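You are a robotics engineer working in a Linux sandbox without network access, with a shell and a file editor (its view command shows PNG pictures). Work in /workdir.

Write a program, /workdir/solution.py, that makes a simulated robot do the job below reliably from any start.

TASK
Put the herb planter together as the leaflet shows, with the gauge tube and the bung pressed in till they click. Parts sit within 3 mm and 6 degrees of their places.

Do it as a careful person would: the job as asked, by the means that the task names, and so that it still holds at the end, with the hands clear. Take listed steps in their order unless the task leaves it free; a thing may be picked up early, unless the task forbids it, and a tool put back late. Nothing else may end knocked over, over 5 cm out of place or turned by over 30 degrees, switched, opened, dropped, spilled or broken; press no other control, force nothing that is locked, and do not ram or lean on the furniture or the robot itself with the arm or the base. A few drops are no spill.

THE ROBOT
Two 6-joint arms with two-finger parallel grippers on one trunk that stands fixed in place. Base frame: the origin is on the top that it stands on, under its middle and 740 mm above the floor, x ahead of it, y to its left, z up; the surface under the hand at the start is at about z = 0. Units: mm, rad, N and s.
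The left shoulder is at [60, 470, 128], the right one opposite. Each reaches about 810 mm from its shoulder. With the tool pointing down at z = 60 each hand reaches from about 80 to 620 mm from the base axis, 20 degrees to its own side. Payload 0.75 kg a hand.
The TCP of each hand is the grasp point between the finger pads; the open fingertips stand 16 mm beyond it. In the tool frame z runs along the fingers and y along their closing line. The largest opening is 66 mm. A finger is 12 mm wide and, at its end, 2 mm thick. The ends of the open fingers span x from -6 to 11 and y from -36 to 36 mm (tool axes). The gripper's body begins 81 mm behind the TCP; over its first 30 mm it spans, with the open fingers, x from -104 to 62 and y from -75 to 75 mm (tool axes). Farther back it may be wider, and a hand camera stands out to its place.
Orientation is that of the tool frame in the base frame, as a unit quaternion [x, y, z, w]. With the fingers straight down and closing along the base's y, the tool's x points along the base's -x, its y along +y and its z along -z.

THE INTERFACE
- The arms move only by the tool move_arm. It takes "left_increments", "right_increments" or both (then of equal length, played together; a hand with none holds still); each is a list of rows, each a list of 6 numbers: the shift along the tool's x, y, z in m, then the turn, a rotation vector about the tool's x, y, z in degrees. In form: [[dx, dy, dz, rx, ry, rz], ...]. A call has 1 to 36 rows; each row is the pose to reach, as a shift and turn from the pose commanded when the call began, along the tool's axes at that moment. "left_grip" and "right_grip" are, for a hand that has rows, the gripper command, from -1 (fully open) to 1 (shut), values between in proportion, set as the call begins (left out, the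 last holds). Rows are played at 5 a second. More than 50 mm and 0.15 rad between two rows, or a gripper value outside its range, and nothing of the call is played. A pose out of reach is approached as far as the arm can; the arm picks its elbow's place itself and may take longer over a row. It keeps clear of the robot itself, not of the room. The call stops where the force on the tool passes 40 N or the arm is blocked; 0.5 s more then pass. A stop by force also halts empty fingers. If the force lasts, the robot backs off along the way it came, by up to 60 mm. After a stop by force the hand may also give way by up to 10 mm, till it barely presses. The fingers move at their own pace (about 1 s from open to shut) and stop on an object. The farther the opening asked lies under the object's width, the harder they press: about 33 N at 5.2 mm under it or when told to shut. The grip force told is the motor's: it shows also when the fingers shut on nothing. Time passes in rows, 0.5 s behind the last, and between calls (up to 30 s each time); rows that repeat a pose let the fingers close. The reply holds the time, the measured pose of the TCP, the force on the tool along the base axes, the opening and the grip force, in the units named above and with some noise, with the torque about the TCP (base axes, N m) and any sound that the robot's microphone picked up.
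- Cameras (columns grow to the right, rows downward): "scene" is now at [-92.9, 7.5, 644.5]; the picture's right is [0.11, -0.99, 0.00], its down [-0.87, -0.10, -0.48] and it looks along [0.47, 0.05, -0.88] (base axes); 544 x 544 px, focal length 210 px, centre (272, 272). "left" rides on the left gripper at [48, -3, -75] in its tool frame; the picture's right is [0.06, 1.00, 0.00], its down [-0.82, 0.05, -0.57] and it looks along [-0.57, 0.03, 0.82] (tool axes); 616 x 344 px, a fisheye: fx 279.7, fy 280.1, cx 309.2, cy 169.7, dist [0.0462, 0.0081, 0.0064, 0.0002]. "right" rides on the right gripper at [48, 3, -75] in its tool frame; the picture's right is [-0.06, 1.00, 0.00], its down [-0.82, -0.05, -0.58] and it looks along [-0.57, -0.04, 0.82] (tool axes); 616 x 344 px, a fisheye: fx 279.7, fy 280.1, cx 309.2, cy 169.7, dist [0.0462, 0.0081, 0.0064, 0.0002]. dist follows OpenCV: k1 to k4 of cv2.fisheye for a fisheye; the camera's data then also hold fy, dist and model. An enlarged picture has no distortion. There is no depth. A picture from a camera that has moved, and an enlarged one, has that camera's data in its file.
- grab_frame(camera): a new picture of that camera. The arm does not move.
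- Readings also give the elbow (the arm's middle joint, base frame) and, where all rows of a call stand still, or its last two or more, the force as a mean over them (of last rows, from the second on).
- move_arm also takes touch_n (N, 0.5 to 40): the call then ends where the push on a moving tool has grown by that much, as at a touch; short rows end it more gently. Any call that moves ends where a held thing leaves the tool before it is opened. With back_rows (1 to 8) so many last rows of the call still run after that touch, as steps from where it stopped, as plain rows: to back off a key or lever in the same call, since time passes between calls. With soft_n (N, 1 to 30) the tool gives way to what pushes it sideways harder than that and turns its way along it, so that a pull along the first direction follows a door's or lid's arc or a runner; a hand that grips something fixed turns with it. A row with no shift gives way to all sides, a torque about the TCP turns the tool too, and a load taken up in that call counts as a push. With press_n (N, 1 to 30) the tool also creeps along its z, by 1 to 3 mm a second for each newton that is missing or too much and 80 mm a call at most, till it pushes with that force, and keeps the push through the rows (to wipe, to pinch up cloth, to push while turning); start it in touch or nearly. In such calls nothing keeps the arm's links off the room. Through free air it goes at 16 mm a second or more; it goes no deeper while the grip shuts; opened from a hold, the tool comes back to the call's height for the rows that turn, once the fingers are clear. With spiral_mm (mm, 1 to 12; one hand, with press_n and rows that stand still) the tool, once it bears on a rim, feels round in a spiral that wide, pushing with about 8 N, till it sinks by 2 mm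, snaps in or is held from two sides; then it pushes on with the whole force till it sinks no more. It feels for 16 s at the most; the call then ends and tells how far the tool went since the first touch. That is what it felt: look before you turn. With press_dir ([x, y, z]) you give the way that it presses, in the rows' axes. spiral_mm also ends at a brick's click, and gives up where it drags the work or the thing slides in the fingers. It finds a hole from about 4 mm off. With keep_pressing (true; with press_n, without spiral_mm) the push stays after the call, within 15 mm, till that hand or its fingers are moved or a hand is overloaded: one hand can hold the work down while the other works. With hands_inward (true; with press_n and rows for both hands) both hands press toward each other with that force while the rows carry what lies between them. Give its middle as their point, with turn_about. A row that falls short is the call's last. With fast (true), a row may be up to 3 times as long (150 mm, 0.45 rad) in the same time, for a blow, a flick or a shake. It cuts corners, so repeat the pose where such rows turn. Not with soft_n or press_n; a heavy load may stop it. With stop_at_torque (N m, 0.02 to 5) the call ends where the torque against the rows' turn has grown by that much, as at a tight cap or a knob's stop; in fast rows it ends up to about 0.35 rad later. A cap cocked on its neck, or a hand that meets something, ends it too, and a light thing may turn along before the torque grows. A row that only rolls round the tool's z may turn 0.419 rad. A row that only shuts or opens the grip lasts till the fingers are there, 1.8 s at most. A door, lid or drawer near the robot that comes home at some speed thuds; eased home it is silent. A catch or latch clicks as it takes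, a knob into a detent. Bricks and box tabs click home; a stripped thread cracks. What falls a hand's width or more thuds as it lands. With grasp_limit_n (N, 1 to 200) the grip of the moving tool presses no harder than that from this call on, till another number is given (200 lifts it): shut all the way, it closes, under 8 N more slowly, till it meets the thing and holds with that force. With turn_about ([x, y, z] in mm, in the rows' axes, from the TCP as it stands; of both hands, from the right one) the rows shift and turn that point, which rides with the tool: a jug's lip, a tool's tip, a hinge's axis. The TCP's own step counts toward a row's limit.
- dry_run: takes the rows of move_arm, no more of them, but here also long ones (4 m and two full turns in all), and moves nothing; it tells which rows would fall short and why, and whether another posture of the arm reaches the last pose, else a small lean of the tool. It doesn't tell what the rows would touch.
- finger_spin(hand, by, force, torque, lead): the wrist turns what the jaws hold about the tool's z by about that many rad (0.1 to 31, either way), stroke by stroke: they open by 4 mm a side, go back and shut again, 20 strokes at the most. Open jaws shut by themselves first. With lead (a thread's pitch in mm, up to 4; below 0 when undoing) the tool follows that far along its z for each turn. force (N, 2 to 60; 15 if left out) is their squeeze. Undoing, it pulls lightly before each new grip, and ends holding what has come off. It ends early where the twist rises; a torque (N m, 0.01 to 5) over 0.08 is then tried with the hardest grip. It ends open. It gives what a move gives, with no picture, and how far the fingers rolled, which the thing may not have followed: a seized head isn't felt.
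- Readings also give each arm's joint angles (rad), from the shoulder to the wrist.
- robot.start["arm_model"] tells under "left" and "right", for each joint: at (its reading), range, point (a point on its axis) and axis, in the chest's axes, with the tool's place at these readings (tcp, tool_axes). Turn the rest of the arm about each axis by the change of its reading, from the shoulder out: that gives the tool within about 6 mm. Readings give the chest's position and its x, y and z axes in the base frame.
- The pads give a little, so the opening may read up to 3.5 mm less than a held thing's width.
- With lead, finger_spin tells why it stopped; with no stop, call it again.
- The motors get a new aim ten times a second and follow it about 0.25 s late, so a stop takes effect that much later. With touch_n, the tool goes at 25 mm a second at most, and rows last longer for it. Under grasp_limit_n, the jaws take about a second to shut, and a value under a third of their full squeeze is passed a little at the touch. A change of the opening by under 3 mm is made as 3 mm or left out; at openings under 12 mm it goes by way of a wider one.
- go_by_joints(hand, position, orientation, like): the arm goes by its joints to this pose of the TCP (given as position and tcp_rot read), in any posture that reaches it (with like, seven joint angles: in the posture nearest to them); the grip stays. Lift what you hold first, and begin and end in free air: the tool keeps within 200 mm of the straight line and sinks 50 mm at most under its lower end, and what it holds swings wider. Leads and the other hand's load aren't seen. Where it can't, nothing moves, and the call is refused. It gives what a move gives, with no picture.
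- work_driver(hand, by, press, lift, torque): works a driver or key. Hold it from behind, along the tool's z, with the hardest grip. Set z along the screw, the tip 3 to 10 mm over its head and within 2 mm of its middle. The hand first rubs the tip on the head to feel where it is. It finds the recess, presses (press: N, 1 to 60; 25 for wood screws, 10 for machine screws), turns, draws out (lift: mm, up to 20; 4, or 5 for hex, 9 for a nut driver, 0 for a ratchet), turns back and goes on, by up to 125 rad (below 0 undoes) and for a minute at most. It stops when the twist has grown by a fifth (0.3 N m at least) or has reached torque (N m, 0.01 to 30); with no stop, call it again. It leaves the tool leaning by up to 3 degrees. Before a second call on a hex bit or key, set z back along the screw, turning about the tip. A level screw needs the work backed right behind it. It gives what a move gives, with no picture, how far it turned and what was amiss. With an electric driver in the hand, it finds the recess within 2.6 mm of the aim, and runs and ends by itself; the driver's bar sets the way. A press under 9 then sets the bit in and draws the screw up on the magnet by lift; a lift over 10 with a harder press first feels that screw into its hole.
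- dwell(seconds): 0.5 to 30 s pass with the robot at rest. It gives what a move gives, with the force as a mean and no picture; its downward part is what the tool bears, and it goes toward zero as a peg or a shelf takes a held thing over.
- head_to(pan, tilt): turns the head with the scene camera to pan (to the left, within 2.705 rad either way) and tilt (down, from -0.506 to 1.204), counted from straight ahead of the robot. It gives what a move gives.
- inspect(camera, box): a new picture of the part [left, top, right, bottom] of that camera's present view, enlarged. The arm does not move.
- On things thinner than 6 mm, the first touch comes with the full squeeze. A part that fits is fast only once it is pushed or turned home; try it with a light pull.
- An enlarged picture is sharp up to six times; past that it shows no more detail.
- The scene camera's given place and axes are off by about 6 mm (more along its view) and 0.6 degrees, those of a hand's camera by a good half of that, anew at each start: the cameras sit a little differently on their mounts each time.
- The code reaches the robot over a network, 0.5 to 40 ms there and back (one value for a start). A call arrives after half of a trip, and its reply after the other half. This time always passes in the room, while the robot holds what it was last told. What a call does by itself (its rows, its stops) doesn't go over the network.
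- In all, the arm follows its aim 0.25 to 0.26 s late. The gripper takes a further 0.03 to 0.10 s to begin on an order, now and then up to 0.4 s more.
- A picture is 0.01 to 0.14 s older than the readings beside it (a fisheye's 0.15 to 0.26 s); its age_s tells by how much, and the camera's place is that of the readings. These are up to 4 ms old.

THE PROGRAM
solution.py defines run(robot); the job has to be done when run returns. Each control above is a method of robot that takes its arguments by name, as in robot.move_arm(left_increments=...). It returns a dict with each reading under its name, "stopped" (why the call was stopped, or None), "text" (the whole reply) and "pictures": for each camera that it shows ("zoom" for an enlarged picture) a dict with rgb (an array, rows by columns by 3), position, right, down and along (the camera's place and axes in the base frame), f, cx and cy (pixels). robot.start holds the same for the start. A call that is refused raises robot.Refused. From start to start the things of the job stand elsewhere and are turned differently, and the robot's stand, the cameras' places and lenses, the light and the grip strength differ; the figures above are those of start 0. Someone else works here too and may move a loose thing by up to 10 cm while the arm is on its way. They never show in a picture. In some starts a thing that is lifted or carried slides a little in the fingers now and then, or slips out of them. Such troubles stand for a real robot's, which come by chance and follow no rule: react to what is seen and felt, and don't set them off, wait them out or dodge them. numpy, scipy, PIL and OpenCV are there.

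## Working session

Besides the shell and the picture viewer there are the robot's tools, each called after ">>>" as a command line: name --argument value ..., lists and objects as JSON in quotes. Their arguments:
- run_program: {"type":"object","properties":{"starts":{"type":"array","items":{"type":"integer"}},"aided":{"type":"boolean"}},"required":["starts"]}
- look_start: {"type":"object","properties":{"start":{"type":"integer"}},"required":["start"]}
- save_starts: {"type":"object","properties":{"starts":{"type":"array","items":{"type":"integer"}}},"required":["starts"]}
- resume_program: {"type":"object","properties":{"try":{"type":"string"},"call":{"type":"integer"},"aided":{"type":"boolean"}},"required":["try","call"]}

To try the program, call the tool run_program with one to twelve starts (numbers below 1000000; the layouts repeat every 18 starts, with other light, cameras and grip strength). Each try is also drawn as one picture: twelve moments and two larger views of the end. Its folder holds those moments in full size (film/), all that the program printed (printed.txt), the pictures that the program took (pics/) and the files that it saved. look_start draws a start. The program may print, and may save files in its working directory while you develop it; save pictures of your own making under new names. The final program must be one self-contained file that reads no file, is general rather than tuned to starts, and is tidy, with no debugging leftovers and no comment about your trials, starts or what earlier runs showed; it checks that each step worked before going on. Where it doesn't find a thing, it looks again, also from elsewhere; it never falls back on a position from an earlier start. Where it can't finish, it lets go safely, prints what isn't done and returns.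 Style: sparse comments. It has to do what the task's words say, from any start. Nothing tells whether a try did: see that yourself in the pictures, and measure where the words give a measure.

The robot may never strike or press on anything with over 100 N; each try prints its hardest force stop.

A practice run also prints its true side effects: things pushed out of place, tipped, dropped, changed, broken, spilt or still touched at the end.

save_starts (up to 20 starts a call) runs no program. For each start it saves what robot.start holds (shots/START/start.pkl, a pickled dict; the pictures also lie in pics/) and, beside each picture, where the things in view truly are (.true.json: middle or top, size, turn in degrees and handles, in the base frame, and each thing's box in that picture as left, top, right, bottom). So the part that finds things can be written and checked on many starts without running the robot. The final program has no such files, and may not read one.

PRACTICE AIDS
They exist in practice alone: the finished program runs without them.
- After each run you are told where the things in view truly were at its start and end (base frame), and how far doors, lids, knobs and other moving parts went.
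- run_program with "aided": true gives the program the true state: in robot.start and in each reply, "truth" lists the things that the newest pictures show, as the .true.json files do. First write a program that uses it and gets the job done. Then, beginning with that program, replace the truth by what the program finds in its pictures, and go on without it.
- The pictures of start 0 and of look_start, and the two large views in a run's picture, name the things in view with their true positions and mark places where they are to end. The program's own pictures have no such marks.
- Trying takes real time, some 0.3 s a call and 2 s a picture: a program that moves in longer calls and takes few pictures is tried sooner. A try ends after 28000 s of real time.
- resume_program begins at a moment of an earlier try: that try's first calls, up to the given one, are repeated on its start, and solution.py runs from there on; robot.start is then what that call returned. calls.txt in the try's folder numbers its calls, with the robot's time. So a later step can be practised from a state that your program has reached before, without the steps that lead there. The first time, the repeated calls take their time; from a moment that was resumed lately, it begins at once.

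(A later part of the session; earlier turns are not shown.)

View /workdir/runs/003_start0/film.png

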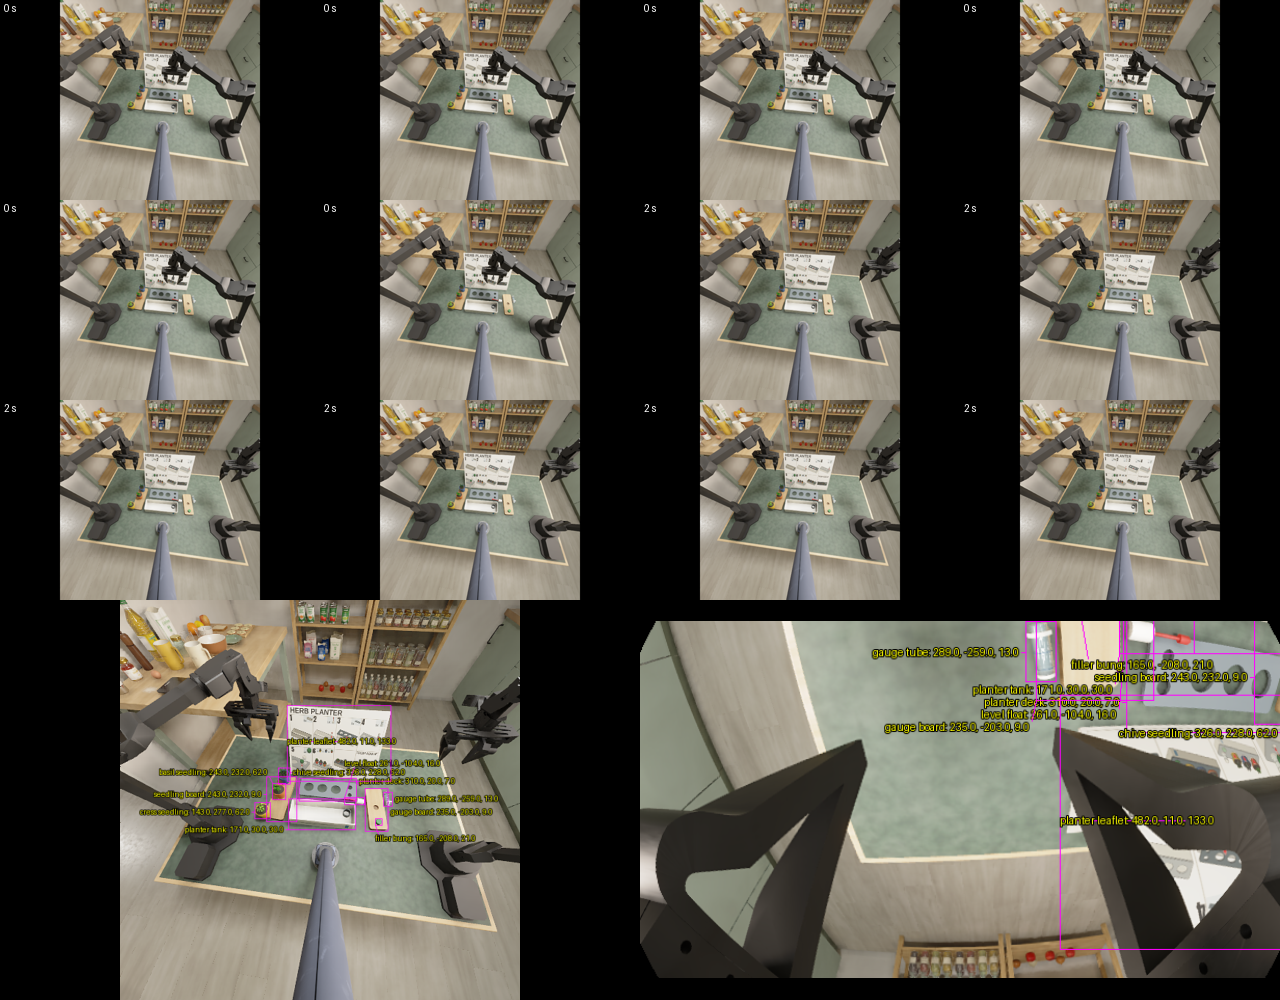

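```bash
cd /workdir; mkdir -p tmp; cat > mont.py <<'EOF'
import sys, cv2, numpy as np
def mont(files, out, cols=2, scale=1.0, label=True):
    ims=[cv2.imread(f) if isinstance(f,str) else f for f in files]
    ims=[cv2.resize(i,None,fx=scale,fy=scale,interpolation=cv2.INTER_AREA if scale<1 else cv2.INTER_CUBIC) if scale!=1 else i.copy() for i in ims]
    h=max(i.shape[0] for i in ims); w=max(i.shape[1] for i in ims)
    rows=(len(ims)+cols-1)//cols
    M=np.zeros((rows*h,cols*w,3),np.uint8)
    for k,i in enumerate(ims):
        if label and isinstance(files[k],str):
            cv2.putText(i,'/'.join(files[k].split('/')[-3:]).replace('pics/','')[:-4],(3,12),0,0.4,(0,255,255),1)
        M[k//cols*h:k//cols*h+i.shape[0],k%cols*w:k%cols*w+i.shape[1]]=i
    cv2.imwrite(out,M)
if __name__=='__main__':
    mont(sys.argv[4:],sys.argv[1],int(sys.argv[2]),float(sys.argv[3]))
EOF
P=runs/003_start0/pics; python3 mont.py tmp/a.png 2 1 $P/00[3-6]_zoom.png;  python3 mont.py tmp/b.png 2 1 $P/00[2789]_zoom.png
```

```text
(no output)
```

View /workdir/tmp/a.png

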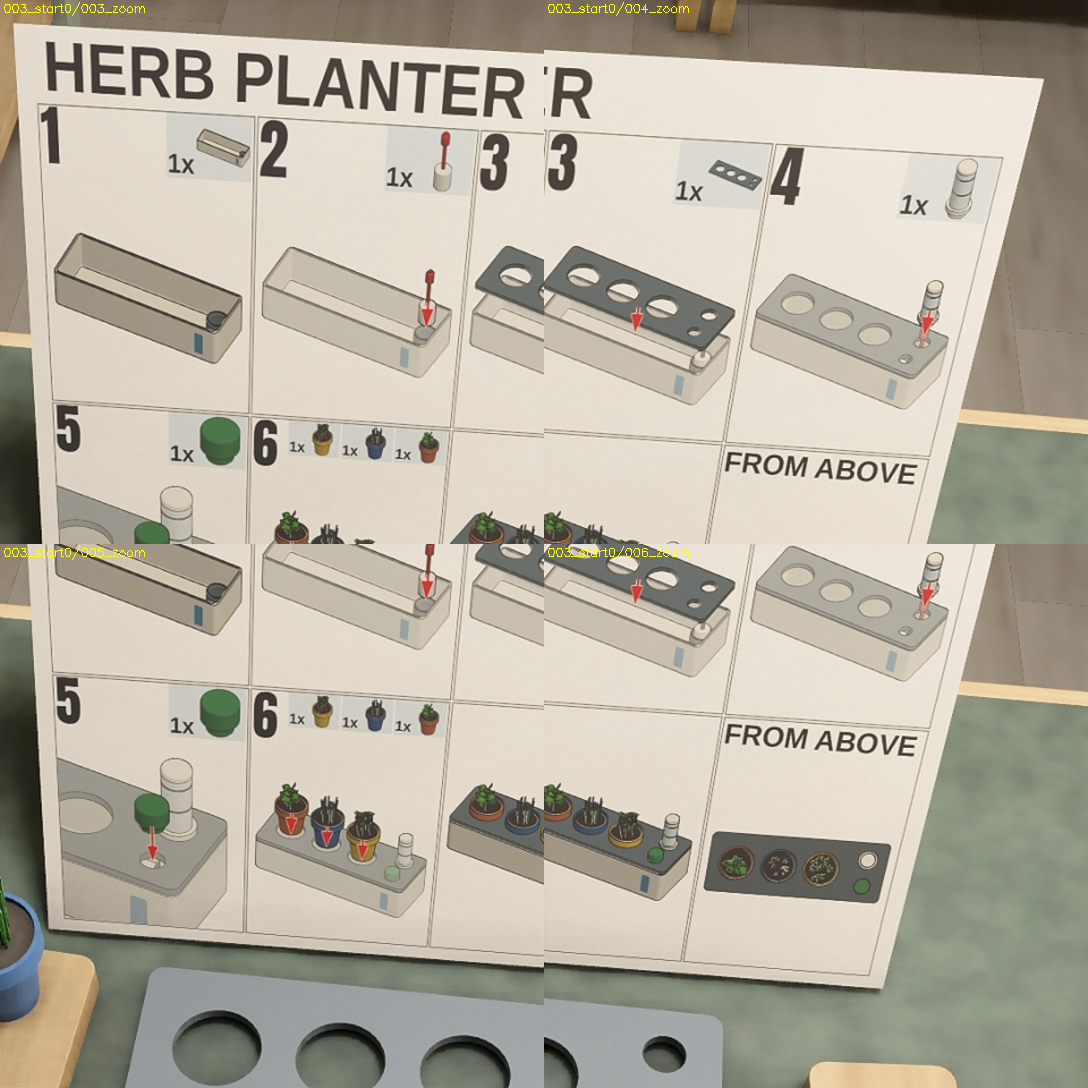

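View /workdir/tmp/b.png

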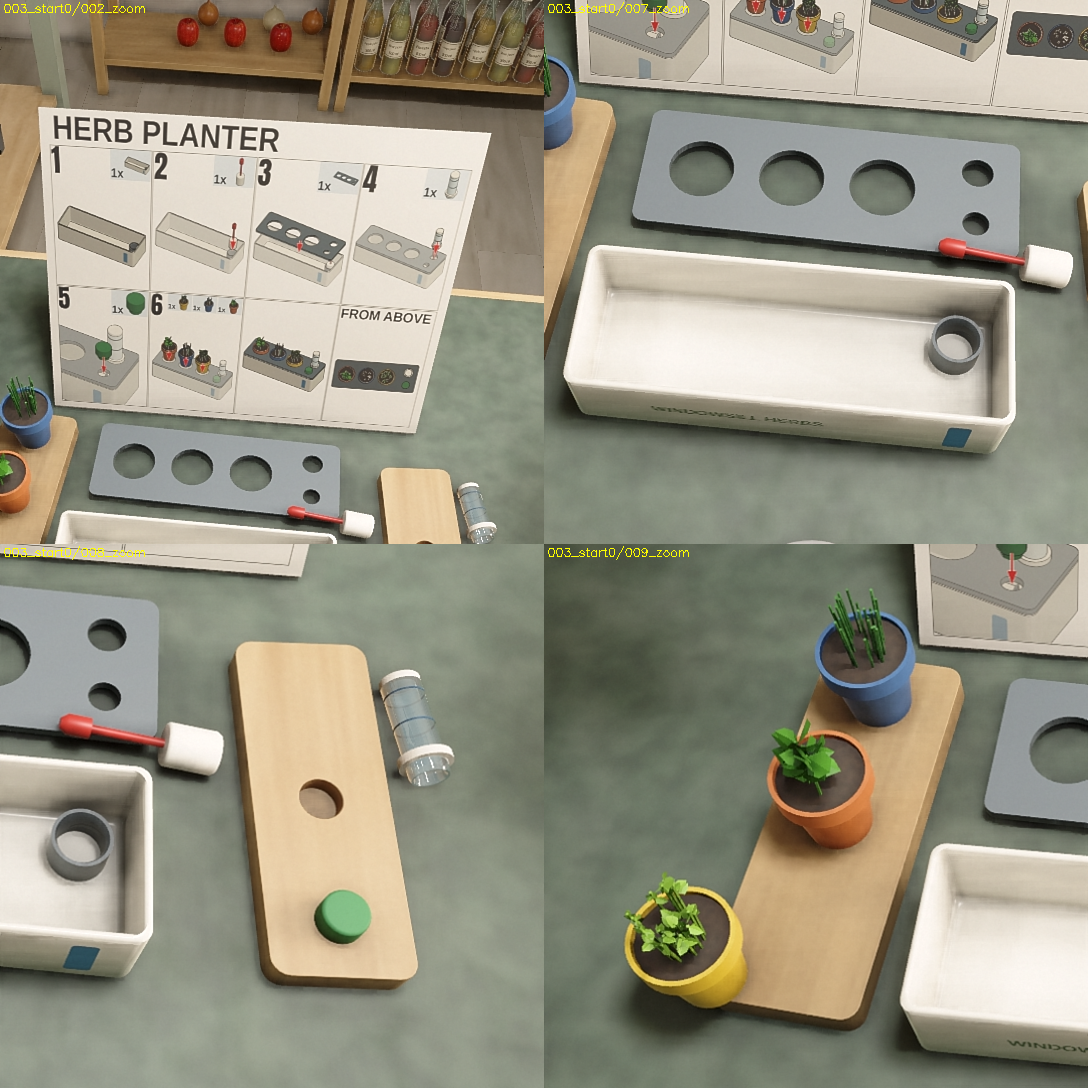

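```bash
cd /workdir; cat > solution.py <<'EOF'
import numpy as np, pickle
from scipy.spatial.transform import Rotation as Rot
def rows(r, hand, pts):
    p=np.array(r[hand+'_position']); R=Rot.from_quat(r[hand+'_tcp_rot']).as_matrix()
    out=[]; a=p
    for q in pts:
        q=np.array(q,float); n=max(1,int(np.ceil(np.linalg.norm(q-a)/45)))
        for i in range(n):
            out.append(list(R.T@(a+(q-a)*(i+1)/n-p)/1000)+[0,0,0])
        a=q
    return out
def box(pic, pts, m=3):
    P=np.array(pts,float)-pic['position']
    u=pic['cx']+pic['f']*(P@pic['right'])/(P@pic['along']); v=pic['cy']+pic['f']*(P@pic['down'])/(P@pic['along'])
    c=np.array([u.min()+u.max(),v.min()+v.max()])/2; h=max(np.ptp(u),np.ptp(v))/2+m
    return [int(c[0]-h),int(c[1]-h),int(c[0]+h),int(c[1]+h)]
def run(robot):
    s=robot.start
    L=rows(s,'left',[[s['left_position'][0]-30,s['left_position'][1],330],[300,480,330]])
    R=rows(s,'right',[[s['right_position'][0]-30,s['right_position'][1],330],[300,-480,330]])
    n=max(len(L),len(R)); L+=[L[-1]]*(n-len(L)); R+=[R[-1]]*(n-len(R))
    r=robot.move_arm(left_increments=L,right_increments=R)
    print(r['stopped'],r['left_position'],r['right_position'])
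    r=robot.head_to(pan=0,tilt=1.05)
    r=robot.grab_frame(camera='scene'); pic=r['pictures']['scene']
    T={t['name']:t for t in r['truth']} if isinstance(r['truth'],list) else {t['name']:t for t in r['truth']['things']}
    out=[r]
    c=np.array(T['planter leaflet']['centre'])
    out.append(robot.inspect(camera='scene',box=box(pic,[c+[-100,210,-133],c+[100,-210,133],c+[100,210,133]])))
    c=np.array(T['planter tank']['centre'])
    out.append(robot.inspect(camera='scene',box=box(pic,[c+[-70,160,0],c+[-70,-160,0],c+[230,0,0]])))
    c=np.array(T['gauge board']['centre'])
    out.append(robot.inspect(camera='scene',box=box(pic,[c+[-170,130,0],c+[-170,-130,0],c+[200,0,0]])))
    c=np.array(T['seedling board']['centre'])
    out.append(robot.inspect(camera='scene',box=box(pic,[c+[-230,160,0],c+[-230,-160,0],c+[170,0,90]])))
    pickle.dump(out,open('survey.pkl','wb'))
EOF
```

```text
(no output)
```

>>> run_program --starts '[0,1,2,3,4,5,6,7,8]' --aided true

```text
start 0: the program ran to its end; ended at 2 s after 7 calls; force stops 0; side effects: none; picture: runs/004_start0/film.png
truly, at the start (base frame, mm): planter tank middle [171.0, 30.0, 30.0], turned -89.0 degrees; planter deck middle [310.0, 20.0, 7.0], turned -90.0 degrees; basil seedling middle [243.0, 232.0, 62.0], turned -93.0 degrees; chive seedling middle [326.0, 228.0, 62.0], turned -93.0 degrees; cress seedling middle [143.0, 277.0, 62.0], turned 106.0 degrees; level float middle [261.0, -104.0, 16.0], turned -8.0 degrees; gauge tube middle [289.0, -259.0, 13.0], turned -74.0 degrees; filler bung middle [165.0, -208.0, 21.0], turned -85.0 degrees; planter leaflet middle [482.0, 11.0, 133.0], turned -88.0 degrees; gauge board middle [235.0, -203.0, 9.0], turned -85.0 degrees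; seedling board middle [243.0, 232.0, 9.0], turned -93.0 degrees
truly, at the end (base frame, mm): planter tank middle [171.0, 30.0, 30.0], turned -89.0 degrees; planter deck middle [310.0, 20.0, 7.0], turned -90.0 degrees; basil seedling middle [243.0, 232.0, 62.0], turned -93.0 degrees; chive seedling middle [326.0, 228.0, 62.0], turned -93.0 degrees; cress seedling middle [143.0, 277.0, 62.0], turned 106.0 degrees; level float middle [261.0, -104.0, 16.0], turned -8.0 degrees; gauge tube middle [289.0, -259.0, 13.0], turned -74.0 degrees; filler bung middle [165.0, -208.0, 21.0], turned -85.0 degrees; planter leaflet middle [482.0, 11.0, 133.0], turned -88.0 degrees; seedling board middle [243.0, 232.0, 9.0], turned -93.0 degrees; gauge board middle [235.0, -203.0, 9.0], turned -85.0 degrees
None [298.0, 259.7, 322.9] [270.4, -33.0, 287.3]

start 1: the program ran to its end; ended at 2 s after 7 calls; force stops 0; side effects: none; picture: runs/004_start1/film.png
truly, at the start (base frame, mm): planter tank middle [159.0, 28.0, 30.0], turned -71.0 degrees; planter deck middle [319.0, 21.0, 7.0], turned -89.0 degrees; basil seedling middle [227.0, 255.0, 62.0], turned -15.0 degrees; chive seedling middle [324.0, 210.0, 62.0], turned 85.0 degrees; cress seedling middle [31.0, 255.0, 27.0], turned -103.0 degrees; level float middle [221.0, -126.0, 45.0], turned -36.0 degrees; gauge tube middle [281.0, -277.0, 13.0], turned -118.0 degrees; filler bung middle [297.0, -131.0, 13.0], turned -3.0 degrees; planter leaflet middle [505.0, 60.0, 133.0], turned -89.0 degrees; gauge board middle [235.0, -195.0, 9.0], turned -90.0 degrees; seedling board middle [235.0, 240.0, 9.0], turned -90.0 degrees
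truly, at the end (base frame, mm): planter tank middle [159.0, 28.0, 30.0], turned -71.0 degrees; planter deck middle [319.0, 21.0, 7.0], turned -89.0 degrees; basil seedling middle [227.0, 255.0, 62.0], turned -15.0 degrees; chive seedling middle [324.0, 210.0, 62.0], turned 85.0 degrees; cress seedling middle [31.0, 255.0, 27.0], turned -103.0 degrees; level float middle [221.0, -126.0, 45.0], turned -36.0 degrees; gauge tube middle [281.0, -277.0, 13.0], turned -118.0 degrees; filler bung middle [297.0, -131.0, 13.0], turned -3.0 degrees; planter leaflet middle [505.0, 60.0, 133.0], turned -89.0 degrees; gauge board middle [235.0, -195.0, 9.0], turned -90.0 degrees; seedling board middle [235.0, 240.0, 9.0], turned -90.0 degrees
None [322.9, 345.3, 326.3] [286.5, -1.0, 238.8]

start 2: the program crashed; ended at 4 s after 3 calls; force stops 0; side effects: none; picture: runs/004_start2/film.png
truly, at the start (base frame, mm): planter tank middle [193.0, -22.0, 30.0], turned -72.0 degrees; planter deck middle [360.0, -30.0, 7.0], turned -90.0 degrees; basil seedling middle [241.0, 300.0, 27.0], turned -22.0 degrees; chive seedling middle [343.0, 155.0, 62.0], turned -163.0 degrees; cress seedling middle [209.0, 187.0, 62.0], turned -92.0 degrees; level float middle [459.0, -254.0, 12.0], turned 92.0 degrees; gauge tube middle [285.0, -245.0, 43.0], turned -90.0 degrees; filler bung middle [319.0, -180.0, 12.0], turned 175.0 degrees; seedling board middle [292.0, 185.0, 9.0], turned -92.0 degrees; gauge board middle [285.0, -245.0, 9.0], turned -90.0 degrees; planter leaflet middle [558.0, 32.0, 133.0], turned -93.0 degrees
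truly, at the end (base frame, mm): planter tank middle [193.0, -22.0, 30.0], turned -72.0 degrees; planter deck middle [360.0, -30.0, 7.0], turned -90.0 degrees; basil seedling middle [241.0, 300.0, 27.0], turned -22.0 degrees; chive seedling middle [343.0, 155.0, 62.0], turned -163.0 degrees; cress seedling middle [209.0, 187.0, 62.0], turned -92.0 degrees; level float middle [459.0, -254.0, 12.0], turned 92.0 degrees; gauge tube middle [285.0, -245.0, 43.0], turned -90.0 degrees; filler bung middle [319.0, -180.0, 12.0], turned 175.0 degrees; gauge board middle [285.0, -245.0, 9.0], turned -90.0 degrees; seedling board middle [292.0, 185.0, 9.0], turned -92.0 degrees
None [303.1, 478.2, 329.8] [300.2, -478.3, 330.0]
Traceback (most recent call last):
  File "solution.py", line 28, in run
    c=np.array(T['planter leaflet']['centre'])
               ~^^^^^^^^^^^^^^^^^^^
KeyError: 'planter leaflet'

start 3: the program crashed; ended at 3 s after 3 calls; force stops 0; side effects: none; picture: runs/004_start3/film.png
truly, at the start (base frame, mm): planter tank middle [128.0, 5.0, 30.0], turned 83.0 degrees; planter deck middle [260.0, 20.0, 7.0], turned -90.0 degrees; basil seedling middle [190.0, 204.0, 62.0], turned 25.0 degrees; chive seedling middle [278.0, 261.0, 62.0], turned -104.0 degrees; cress seedling middle [102.0, 240.0, 62.0], turned -90.0 degrees; level float middle [194.0, -302.0, 12.0], turned -179.0 degrees; gauge tube middle [198.0, -191.0, 43.0], turned -91.0 degrees; filler bung middle [128.0, -190.0, 21.0], turned -91.0 degrees; seedling board middle [185.0, 240.0, 9.0], turned -90.0 degrees; planter leaflet middle [443.0, 65.0, 133.0], turned -86.0 degrees; gauge board middle [198.0, -191.0, 9.0], turned -91.0 degrees
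truly, at the end (base frame, mm): planter tank middle [128.0, 5.0, 30.0], turned 83.0 degrees; planter deck middle [260.0, 20.0, 7.0], turned -90.0 degrees; basil seedling middle [190.0, 204.0, 62.0], turned 25.0 degrees; chive seedling middle [278.0, 261.0, 62.0], turned -104.0 degrees; cress seedling middle [102.0, 240.0, 62.0], turned -90.0 degrees; level float middle [194.0, -302.0, 12.0], turned -179.0 degrees; gauge tube middle [198.0, -191.0, 43.0], turned -91.0 degrees; filler bung middle [128.0, -190.0, 21.0], turned -91.0 degrees; seedling board middle [185.0, 240.0, 9.0], turned -90.0 degrees; gauge board middle [198.0, -191.0, 9.0], turned -91.0 degrees
None [302.5, 481.1, 328.4] [302.2, -479.1, 330.3]
Traceback (most recent call last):
  File "solution.py", line 28, in run
    c=np.array(T['planter leaflet']['centre'])
               ~^^^^^^^^^^^^^^^^^^^
KeyError: 'planter leaflet'

start 4: the program crashed; ended at 3 s after 3 calls; force stops 0; side effects: none; picture: runs/004_start4/film.png
truly, at the start (base frame, mm): planter tank middle [113.0, 70.0, 30.0], turned -89.0 degrees; planter deck middle [260.0, 70.0, 7.0], turned -90.0 degrees; basil seedling middle [177.0, 325.0, 62.0], turned 14.0 degrees; chive seedling middle [262.0, 157.0, 32.0], turned -179.0 degrees; cress seedling middle [286.0, 331.0, 62.0], turned -118.0 degrees; level float middle [305.0, -137.0, 45.0], turned -16.0 degrees; gauge tube middle [214.0, -87.0, 13.0], turned -111.0 degrees; filler bung middle [224.0, -195.0, 12.0], turned 105.0 degrees; seedling board middle [185.0, 290.0, 9.0], turned -90.0 degrees; planter leaflet middle [460.0, 94.0, 133.0], turned -85.0 degrees; gauge board middle [185.0, -145.0, 9.0], turned -90.0 degrees
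truly, at the end (base frame, mm): planter tank middle [113.0, 70.0, 30.0], turned -89.0 degrees; planter deck middle [260.0, 70.0, 7.0], turned -90.0 degrees; basil seedling middle [177.0, 325.0, 62.0], turned 14.0 degrees; chive seedling middle [262.0, 157.0, 32.0], turned -179.0 degrees; cress seedling middle [286.0, 331.0, 62.0], turned -118.0 degrees; level float middle [305.0, -137.0, 45.0], turned -16.0 degrees; gauge tube middle [214.0, -87.0, 13.0], turned -111.0 degrees; filler bung middle [224.0, -195.0, 12.0], turned 105.0 degrees; seedling board middle [185.0, 290.0, 9.0], turned -90.0 degrees
None [297.9, 479.2, 327.3] [302.7, -478.4, 328.3]
Traceback (most recent call last):
  File "solution.py", line 28, in run
    c=np.array(T['planter leaflet']['centre'])
               ~^^^^^^^^^^^^^^^^^^^
KeyError: 'planter leaflet'

start 5: the program crashed; ended at 4 s after 3 calls; force stops 0; side effects: none; picture: runs/004_start5/film.png
truly, at the start (base frame, mm): planter tank middle [203.0, -17.0, 30.0], turned -82.0 degrees; planter deck middle [346.0, -39.0, 7.0], turned -84.0 degrees; basil seedling middle [317.0, 180.0, 62.0], turned -46.0 degrees; chive seedling middle [395.0, 211.0, 62.0], turned 90.0 degrees; cress seedling middle [236.0, 224.0, 62.0], turned 93.0 degrees; level float middle [380.0, -244.0, 63.0], turned -69.0 degrees; gauge tube middle [224.0, -191.0, 13.0], turned -84.0 degrees; filler bung middle [172.0, -243.0, 12.0], turned 91.0 degrees; seedling board middle [285.0, 190.0, 9.0], turned -90.0 degrees; gauge board middle [295.0, -238.0, 9.0], turned -86.0 degrees; planter leaflet middle [569.0, -40.0, 133.0], turned -92.0 degrees
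truly, at the end (base frame, mm): planter tank middle [203.0, -17.0, 30.0], turned -82.0 degrees; planter deck middle [346.0, -39.0, 7.0], turned -84.0 degrees; basil seedling middle [317.0, 180.0, 62.0], turned -46.0 degrees; chive seedling middle [395.0, 211.0, 62.0], turned 90.0 degrees; cress seedling middle [236.0, 224.0, 62.0], turned 93.0 degrees; level float middle [380.0, -244.0, 63.0], turned -69.0 degrees; gauge tube middle [224.0, -191.0, 13.0], turned -84.0 degrees; filler bung middle [172.0, -243.0, 12.0], turned 91.0 degrees; gauge board middle [295.0, -238.0, 9.0], turned -86.0 degrees; seedling board middle [285.0, 190.0, 9.0], turned -90.0 degrees
None [301.8, 480.4, 329.0] [297.4, -481.2, 328.8]
Traceback (most recent call last):
  File "solution.py", line 28, in run
    c=np.array(T['planter leaflet']['centre'])
               ~^^^^^^^^^^^^^^^^^^^
KeyError: 'planter leaflet'

start 6: the program ran to its end; ended at 2 s after 7 calls; force stops 0; side effects: none; picture: runs/004_start6/film.png
truly, at the start (base frame, mm): planter tank middle [130.0, -84.0, 30.0], turned -93.0 degrees; planter deck middle [257.0, -74.0, 7.0], turned -88.0 degrees; basil seedling middle [149.0, 103.0, 62.0], turned 110.0 degrees; chive seedling middle [268.0, 140.0, 62.0], turned -90.0 degrees; cress seedling middle [94.0, 231.0, 27.0], turned -41.0 degrees; level float middle [265.0, -201.0, 16.0], turned -138.0 degrees; gauge tube middle [185.0, -295.0, 43.0], turned -90.0 degrees; filler bung middle [59.0, -306.0, 13.0], turned 94.0 degrees; planter leaflet middle [434.0, -67.0, 133.0], turned -87.0 degrees; seedling board middle [185.0, 140.0, 9.0], turned -90.0 degrees; gauge board middle [185.0, -295.0, 9.0], turned -90.0 degrees
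truly, at the end (base frame, mm): planter tank middle [130.0, -84.0, 30.0], turned -93.0 degrees; planter deck middle [257.0, -74.0, 7.0], turned -88.0 degrees; basil seedling middle [149.0, 103.0, 62.0], turned 110.0 degrees; chive seedling middle [268.0, 140.0, 62.0], turned -90.0 degrees; cress seedling middle [94.0, 231.0, 27.0], turned -41.0 degrees; level float middle [265.0, -201.0, 16.0], turned -138.0 degrees; gauge tube middle [185.0, -295.0, 43.0], turned -90.0 degrees; filler bung middle [59.0, -306.0, 13.0], turned 94.0 degrees; planter leaflet middle [434.0, -67.0, 133.0], turned -87.0 degrees; seedling board middle [185.0, 140.0, 9.0], turned -90.0 degrees; gauge board middle [185.0, -295.0, 9.0], turned -90.0 degrees
None [279.5, 14.7, 257.1] [282.4, -283.1, 328.7]

start 7: the program ran to its end; ended at 3 s after 7 calls; force stops 0; side effects: none; picture: runs/004_start7/film.png
truly, at the start (base frame, mm): planter tank middle [225.0, -13.0, 30.0], turned -87.0 degrees; planter deck middle [350.0, -30.0, 7.0], turned -88.0 degrees; basil seedling middle [285.0, 190.0, 62.0], turned -90.0 degrees; chive seedling middle [353.0, 282.0, 27.0], turned 0.0 degrees; cress seedling middle [173.0, 214.0, 62.0], turned 76.0 degrees; level float middle [340.0, -208.0, 63.0], turned -61.0 degrees; gauge tube middle [285.0, -245.0, 43.0], turned -90.0 degrees; filler bung middle [248.0, -309.0, 12.0], turned -180.0 degrees; planter leaflet middle [541.0, -141.0, 133.0], turned -93.0 degrees; seedling board middle [285.0, 190.0, 9.0], turned -90.0 degrees; gauge board middle [285.0, -245.0, 9.0], turned -90.0 degrees
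truly, at the end (base frame, mm): planter tank middle [225.0, -13.0, 30.0], turned -87.0 degrees; planter deck middle [350.0, -30.0, 7.0], turned -88.0 degrees; basil seedling middle [285.0, 190.0, 62.0], turned -90.0 degrees; chive seedling middle [353.0, 282.0, 27.0], turned 0.0 degrees; cress seedling middle [173.0, 214.0, 62.0], turned 76.0 degrees; level float middle [340.0, -208.0, 63.0], turned -61.0 degrees; gauge tube middle [285.0, -245.0, 43.0], turned -90.0 degrees; filler bung middle [248.0, -309.0, 12.0], turned -180.0 degrees; seedling board middle [285.0, 190.0, 9.0], turned -90.0 degrees; planter leaflet middle [541.0, -141.0, 133.0], turned -93.0 degrees; gauge board middle [285.0, -245.0, 9.0], turned -90.0 degrees
None [286.5, 201.5, 327.6] [313.7, -86.8, 317.7]

start 8: the program crashed; ended at 4 s after 3 calls; force stops 0; side effects: none; picture: runs/004_start8/film.png
truly, at the start (base frame, mm): planter tank middle [227.0, -32.0, 30.0], turned -92.0 degrees; planter deck middle [376.0, -32.0, 7.0], turned -95.0 degrees; basil seedling middle [280.0, 180.0, 62.0], turned 93.0 degrees; chive seedling middle [422.0, 299.0, 27.0], turned -52.0 degrees; cress seedling middle [191.0, 177.0, 62.0], turned 24.0 degrees; level float middle [135.0, -225.0, 12.0], turned 86.0 degrees; gauge tube middle [303.0, -249.0, 43.0], turned -91.0 degrees; filler bung middle [395.0, -186.0, 12.0], turned 177.0 degrees; seedling board middle [304.0, 189.0, 9.0], turned -84.0 degrees; gauge board middle [303.0, -249.0, 9.0], turned -91.0 degrees; planter leaflet middle [556.0, -33.0, 133.0], turned -93.0 degrees
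truly, at the end (base frame, mm): planter tank middle [227.0, -32.0, 30.0], turned -92.0 degrees; planter deck middle [376.0, -32.0, 7.0], turned -95.0 degrees; basil seedling middle [280.0, 180.0, 62.0], turned 93.0 degrees; chive seedling middle [422.0, 299.0, 27.0], turned -52.0 degrees; cress seedling middle [191.0, 177.0, 62.0], turned 24.0 degrees; level float middle [135.0, -225.0, 12.0], turned 86.0 degrees; gauge tube middle [303.0, -249.0, 43.0], turned -91.0 degrees; filler bung middle [395.0, -186.0, 12.0], turned 177.0 degrees; gauge board middle [303.0, -249.0, 9.0], turned -91.0 degrees; seedling board middle [304.0, 189.0, 9.0], turned -84.0 degrees
None [303.2, 482.0, 328.4] [300.4, -485.3, 327.6]
Traceback (most recent call last):
  File "solution.py", line 28, in run
    c=np.array(T['planter leaflet']['centre'])
               ~^^^^^^^^^^^^^^^^^^^
KeyError: 'planter leaflet'
```

```bash
cd /workdir; python3 - <<'EOF'
s=open('solution.py').read()
s=s.replace("""    print(r['stopped'],r['left_position'],r['right_position'])
""","""    if r['left_position'][1]<450:
        print([l for l in r['text'].split('\\n') if not l.startswith(('left_','right_','chest','head'))])
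        r=robot.move_arm(left_increments=rows(r,'left',[[280,r['left_position'][1],330],[300,480,330]]))
        print([l for l in r['text'].split('\\n') if not l.startswith(('left_','right_','chest','head'))])
        r=robot.move_arm(right_increments=rows(r,'right',[[280,r['right_position'][1]-100,300],[300,-480,330]]))
        print([l for l in r['text'].split('\\n') if not l.startswith(('left_','right_','chest','head'))])
""")
s=s.replace("c=np.array(T['planter leaflet']['centre'])","c=np.array(T['planter deck']['centre'])+[190,0,126]")
s=s.replace("[-100,210,-133],c+[100,-210,133],c+[100,210,133]","[-100,260,-133],c+[100,-260,133],c+[100,260,133]")
open('solution.py','w').write(s)
EOF
```

```text
(no output)
```

>>> run_program --starts '[1,2,3,4,10,13]' --aided true

```text
start 1: the program ran to its end; ended at 7 s after 9 calls; force stops 0; side effects: none; picture: runs/005_start1/film.png
truly, at the start (base frame, mm): planter tank middle [159.0, 28.0, 30.0], turned -71.0 degrees; planter deck middle [319.0, 21.0, 7.0], turned -89.0 degrees; basil seedling middle [227.0, 255.0, 62.0], turned -15.0 degrees; chive seedling middle [324.0, 210.0, 62.0], turned 85.0 degrees; cress seedling middle [31.0, 255.0, 27.0], turned -103.0 degrees; level float middle [221.0, -126.0, 45.0], turned -36.0 degrees; gauge tube middle [281.0, -277.0, 13.0], turned -118.0 degrees; filler bung middle [297.0, -131.0, 13.0], turned -3.0 degrees; planter leaflet middle [505.0, 60.0, 133.0], turned -89.0 degrees; gauge board middle [235.0, -195.0, 9.0], turned -90.0 degrees; seedling board middle [235.0, 240.0, 9.0], turned -90.0 degrees
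truly, at the end (base frame, mm): planter tank middle [159.0, 28.0, 30.0], turned -71.0 degrees; planter deck middle [319.0, 21.0, 7.0], turned -89.0 degrees; basil seedling middle [227.0, 255.0, 62.0], turned -15.0 degrees; chive seedling middle [324.0, 210.0, 62.0], turned 85.0 degrees; cress seedling middle [31.0, 255.0, 27.0], turned -103.0 degrees; level float middle [221.0, -126.0, 45.0], turned -36.0 degrees; gauge tube middle [281.0, -277.0, 13.0], turned -118.0 degrees; filler bung middle [297.0, -131.0, 13.0], turned -3.0 degrees; seedling board middle [235.0, 240.0, 9.0], turned -90.0 degrees; gauge board middle [235.0, -195.0, 9.0], turned -90.0 degrees
['clock: 0.8', 'right hand out of reach, approached as far as the arm can: row 1 (row 1: joint 5 at its end (1 is at the shoulder); short by 19.0 mm and 0.0 rad)', "left joints allow a turn about the tool's z of: [3.491, -2.618]", "right joints allow a turn about the tool's z of: [1.92, -4.189]"]
['clock: 2.3', "left joints allow a turn about the tool's z of: [2.967, -2.967]"]
['clock: 5.3', "right joints allow a turn about the tool's z of: [3.142, -2.967]"]

start 2: the program ran to its end; ended at 4 s after 7 calls; force stops 0; side effects: none; picture: runs/005_start2/film.png
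truly, at the start (base frame, mm): planter tank middle [193.0, -22.0, 30.0], turned -72.0 degrees; planter deck middle [360.0, -30.0, 7.0], turned -90.0 degrees; basil seedling middle [241.0, 300.0, 27.0], turned -22.0 degrees; chive seedling middle [343.0, 155.0, 62.0], turned -163.0 degrees; cress seedling middle [209.0, 187.0, 62.0], turned -92.0 degrees; level float middle [459.0, -254.0, 12.0], turned 92.0 degrees; gauge tube middle [285.0, -245.0, 43.0], turned -90.0 degrees; filler bung middle [319.0, -180.0, 12.0], turned 175.0 degrees; seedling board middle [292.0, 185.0, 9.0], turned -92.0 degrees; gauge board middle [285.0, -245.0, 9.0], turned -90.0 degrees; planter leaflet middle [558.0, 32.0, 133.0], turned -93.0 degrees
truly, at the end (base frame, mm): planter tank middle [193.0, -22.0, 30.0], turned -72.0 degrees; planter deck middle [360.0, -30.0, 7.0], turned -90.0 degrees; basil seedling middle [241.0, 300.0, 27.0], turned -22.0 degrees; chive seedling middle [343.0, 155.0, 62.0], turned -163.0 degrees; cress seedling middle [209.0, 187.0, 62.0], turned -92.0 degrees; level float middle [459.0, -254.0, 12.0], turned 92.0 degrees; gauge tube middle [285.0, -245.0, 43.0], turned -90.0 degrees; filler bung middle [319.0, -180.0, 12.0], turned 175.0 degrees; gauge board middle [285.0, -245.0, 9.0], turned -90.0 degrees; seedling board middle [292.0, 185.0, 9.0], turned -92.0 degrees

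start 3: the program ran to its end; ended at 3 s after 7 calls; force stops 0; side effects: none; picture: runs/005_start3/film.png
truly, at the start (base frame, mm): planter tank middle [128.0, 5.0, 30.0], turned 83.0 degrees; planter deck middle [260.0, 20.0, 7.0], turned -90.0 degrees; basil seedling middle [190.0, 204.0, 62.0], turned 25.0 degrees; chive seedling middle [278.0, 261.0, 62.0], turned -104.0 degrees; cress seedling middle [102.0, 240.0, 62.0], turned -90.0 degrees; level float middle [194.0, -302.0, 12.0], turned -179.0 degrees; gauge tube middle [198.0, -191.0, 43.0], turned -91.0 degrees; filler bung middle [128.0, -190.0, 21.0], turned -91.0 degrees; seedling board middle [185.0, 240.0, 9.0], turned -90.0 degrees; planter leaflet middle [443.0, 65.0, 133.0], turned -86.0 degrees; gauge board middle [198.0, -191.0, 9.0], turned -91.0 degrees
truly, at the end (base frame, mm): planter tank middle [128.0, 5.0, 30.0], turned 83.0 degrees; planter deck middle [260.0, 20.0, 7.0], turned -90.0 degrees; basil seedling middle [190.0, 204.0, 62.0], turned 25.0 degrees; chive seedling middle [278.0, 261.0, 62.0], turned -104.0 degrees; cress seedling middle [102.0, 240.0, 62.0], turned -90.0 degrees; level float middle [194.0, -302.0, 12.0], turned -179.0 degrees; gauge tube middle [198.0, -191.0, 43.0], turned -91.0 degrees; filler bung middle [128.0, -190.0, 21.0], turned -91.0 degrees; seedling board middle [185.0, 240.0, 9.0], turned -90.0 degrees; gauge board middle [198.0, -191.0, 9.0], turned -91.0 degrees

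start 4: the program crashed; ended at 3 s after 5 calls; force stops 0; side effects: none; picture: runs/005_start4/film.png
truly, at the start (base frame, mm): planter tank middle [113.0, 70.0, 30.0], turned -89.0 degrees; planter deck middle [260.0, 70.0, 7.0], turned -90.0 degrees; basil seedling middle [177.0, 325.0, 62.0], turned 14.0 degrees; chive seedling middle [262.0, 157.0, 32.0], turned -179.0 degrees; cress seedling middle [286.0, 331.0, 62.0], turned -118.0 degrees; level float middle [305.0, -137.0, 45.0], turned -16.0 degrees; gauge tube middle [214.0, -87.0, 13.0], turned -111.0 degrees; filler bung middle [224.0, -195.0, 12.0], turned 105.0 degrees; seedling board middle [185.0, 290.0, 9.0], turned -90.0 degrees; planter leaflet middle [460.0, 94.0, 133.0], turned -85.0 degrees; gauge board middle [185.0, -145.0, 9.0], turned -90.0 degrees
truly, at the end (base frame, mm): planter tank middle [113.0, 70.0, 30.0], turned -89.0 degrees; planter deck middle [260.0, 70.0, 7.0], turned -90.0 degrees; basil seedling middle [177.0, 325.0, 62.0], turned 14.0 degrees; chive seedling middle [262.0, 157.0, 32.0], turned -179.0 degrees; cress seedling middle [286.0, 331.0, 62.0], turned -118.0 degrees; level float middle [305.0, -137.0, 45.0], turned -16.0 degrees; gauge tube middle [214.0, -87.0, 13.0], turned -111.0 degrees; filler bung middle [224.0, -195.0, 12.0], turned 105.0 degrees; seedling board middle [185.0, 290.0, 9.0], turned -90.0 degrees
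Traceback (most recent call last):
  File "solution.py", line 37, in run
    c=np.array(T['gauge board']['centre'])
               ~^^^^^^^^^^^^^^^
KeyError: 'gauge board'

start 10: the program crashed; ended at 3 s after 5 calls; force stops 0; side effects: none; picture: runs/005_start10/film.png
truly, at the start (base frame, mm): planter tank middle [166.0, 79.0, 30.0], turned -89.0 degrees; planter deck middle [291.0, 83.0, 7.0], turned -89.0 degrees; basil seedling middle [336.0, 384.0, 27.0], turned -19.0 degrees; chive seedling middle [407.0, 203.0, 27.0], turned 111.0 degrees; cress seedling middle [152.0, 290.0, 62.0], turned -90.0 degrees; level float middle [161.0, -86.0, 45.0], turned 55.0 degrees; gauge tube middle [235.0, -145.0, 43.0], turned -90.0 degrees; filler bung middle [108.0, -161.0, 12.0], turned 92.0 degrees; seedling board middle [235.0, 290.0, 9.0], turned -90.0 degrees; gauge board middle [235.0, -145.0, 9.0], turned -90.0 degrees
truly, at the end (base frame, mm): planter tank middle [166.0, 79.0, 30.0], turned -89.0 degrees; planter deck middle [291.0, 83.0, 7.0], turned -89.0 degrees; basil seedling middle [336.0, 384.0, 27.0], turned -19.0 degrees; chive seedling middle [407.0, 203.0, 27.0], turned 111.0 degrees; cress seedling middle [152.0, 290.0, 62.0], turned -90.0 degrees; level float middle [161.0, -86.0, 45.0], turned 55.0 degrees; gauge tube middle [235.0, -145.0, 43.0], turned -90.0 degrees; filler bung middle [108.0, -161.0, 12.0], turned 92.0 degrees; seedling board middle [235.0, 290.0, 9.0], turned -90.0 degrees
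Traceback (most recent call last):
  File "solution.py", line 37, in run
    c=np.array(T['gauge board']['centre'])
               ~^^^^^^^^^^^^^^^
KeyError: 'gauge board'

start 13: the program ran to its end; ended at 4 s after 7 calls; force stops 0; side effects: none; picture: runs/005_start13/film.png
truly, at the start (base frame, mm): planter tank middle [194.0, -15.0, 30.0], turned -84.0 degrees; planter deck middle [355.0, -42.0, 7.0], turned 94.0 degrees; basil seedling middle [285.0, 190.0, 62.0], turned -90.0 degrees; chive seedling middle [363.0, 169.0, 62.0], turned 93.0 degrees; cress seedling middle [189.0, 174.0, 62.0], turned -107.0 degrees; level float middle [311.0, -260.0, 63.0], turned 154.0 degrees; gauge tube middle [359.0, -192.0, 13.0], turned -99.0 degrees; filler bung middle [265.0, -181.0, 12.0], turned -4.0 degrees; planter leaflet middle [536.0, -29.0, 133.0], turned -86.0 degrees; gauge board middle [285.0, -245.0, 9.0], turned -90.0 degrees; seedling board middle [285.0, 190.0, 9.0], turned -90.0 degrees
truly, at the end (base frame, mm): planter tank middle [194.0, -15.0, 30.0], turned -84.0 degrees; planter deck middle [355.0, -42.0, 7.0], turned 94.0 degrees; basil seedling middle [285.0, 190.0, 62.0], turned -90.0 degrees; chive seedling middle [363.0, 169.0, 62.0], turned 93.0 degrees; cress seedling middle [189.0, 174.0, 62.0], turned -107.0 degrees; level float middle [311.0, -260.0, 63.0], turned 154.0 degrees; gauge tube middle [359.0, -192.0, 13.0], turned -99.0 degrees; filler bung middle [265.0, -181.0, 12.0], turned -4.0 degrees; gauge board middle [285.0, -245.0, 9.0], turned -90.0 degrees; seedling board middle [285.0, 190.0, 9.0], turned -90.0 degrees
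```

```bash
cd /workdir; python3 mont.py tmp/a.png 3 0.9 $(ls runs/005_start1/pics/*zoom.png | head -1) runs/005_start{2,3,4,10,13}/pics/004_zoom.png; python3 mont.py tmp/b.png 3 0.9 $(ls runs/005_start1/pics/*zoom.png | tail -2) runs/005_start{2,3}/pics/00[67]_zoom.png
```

```text
(no output)
```

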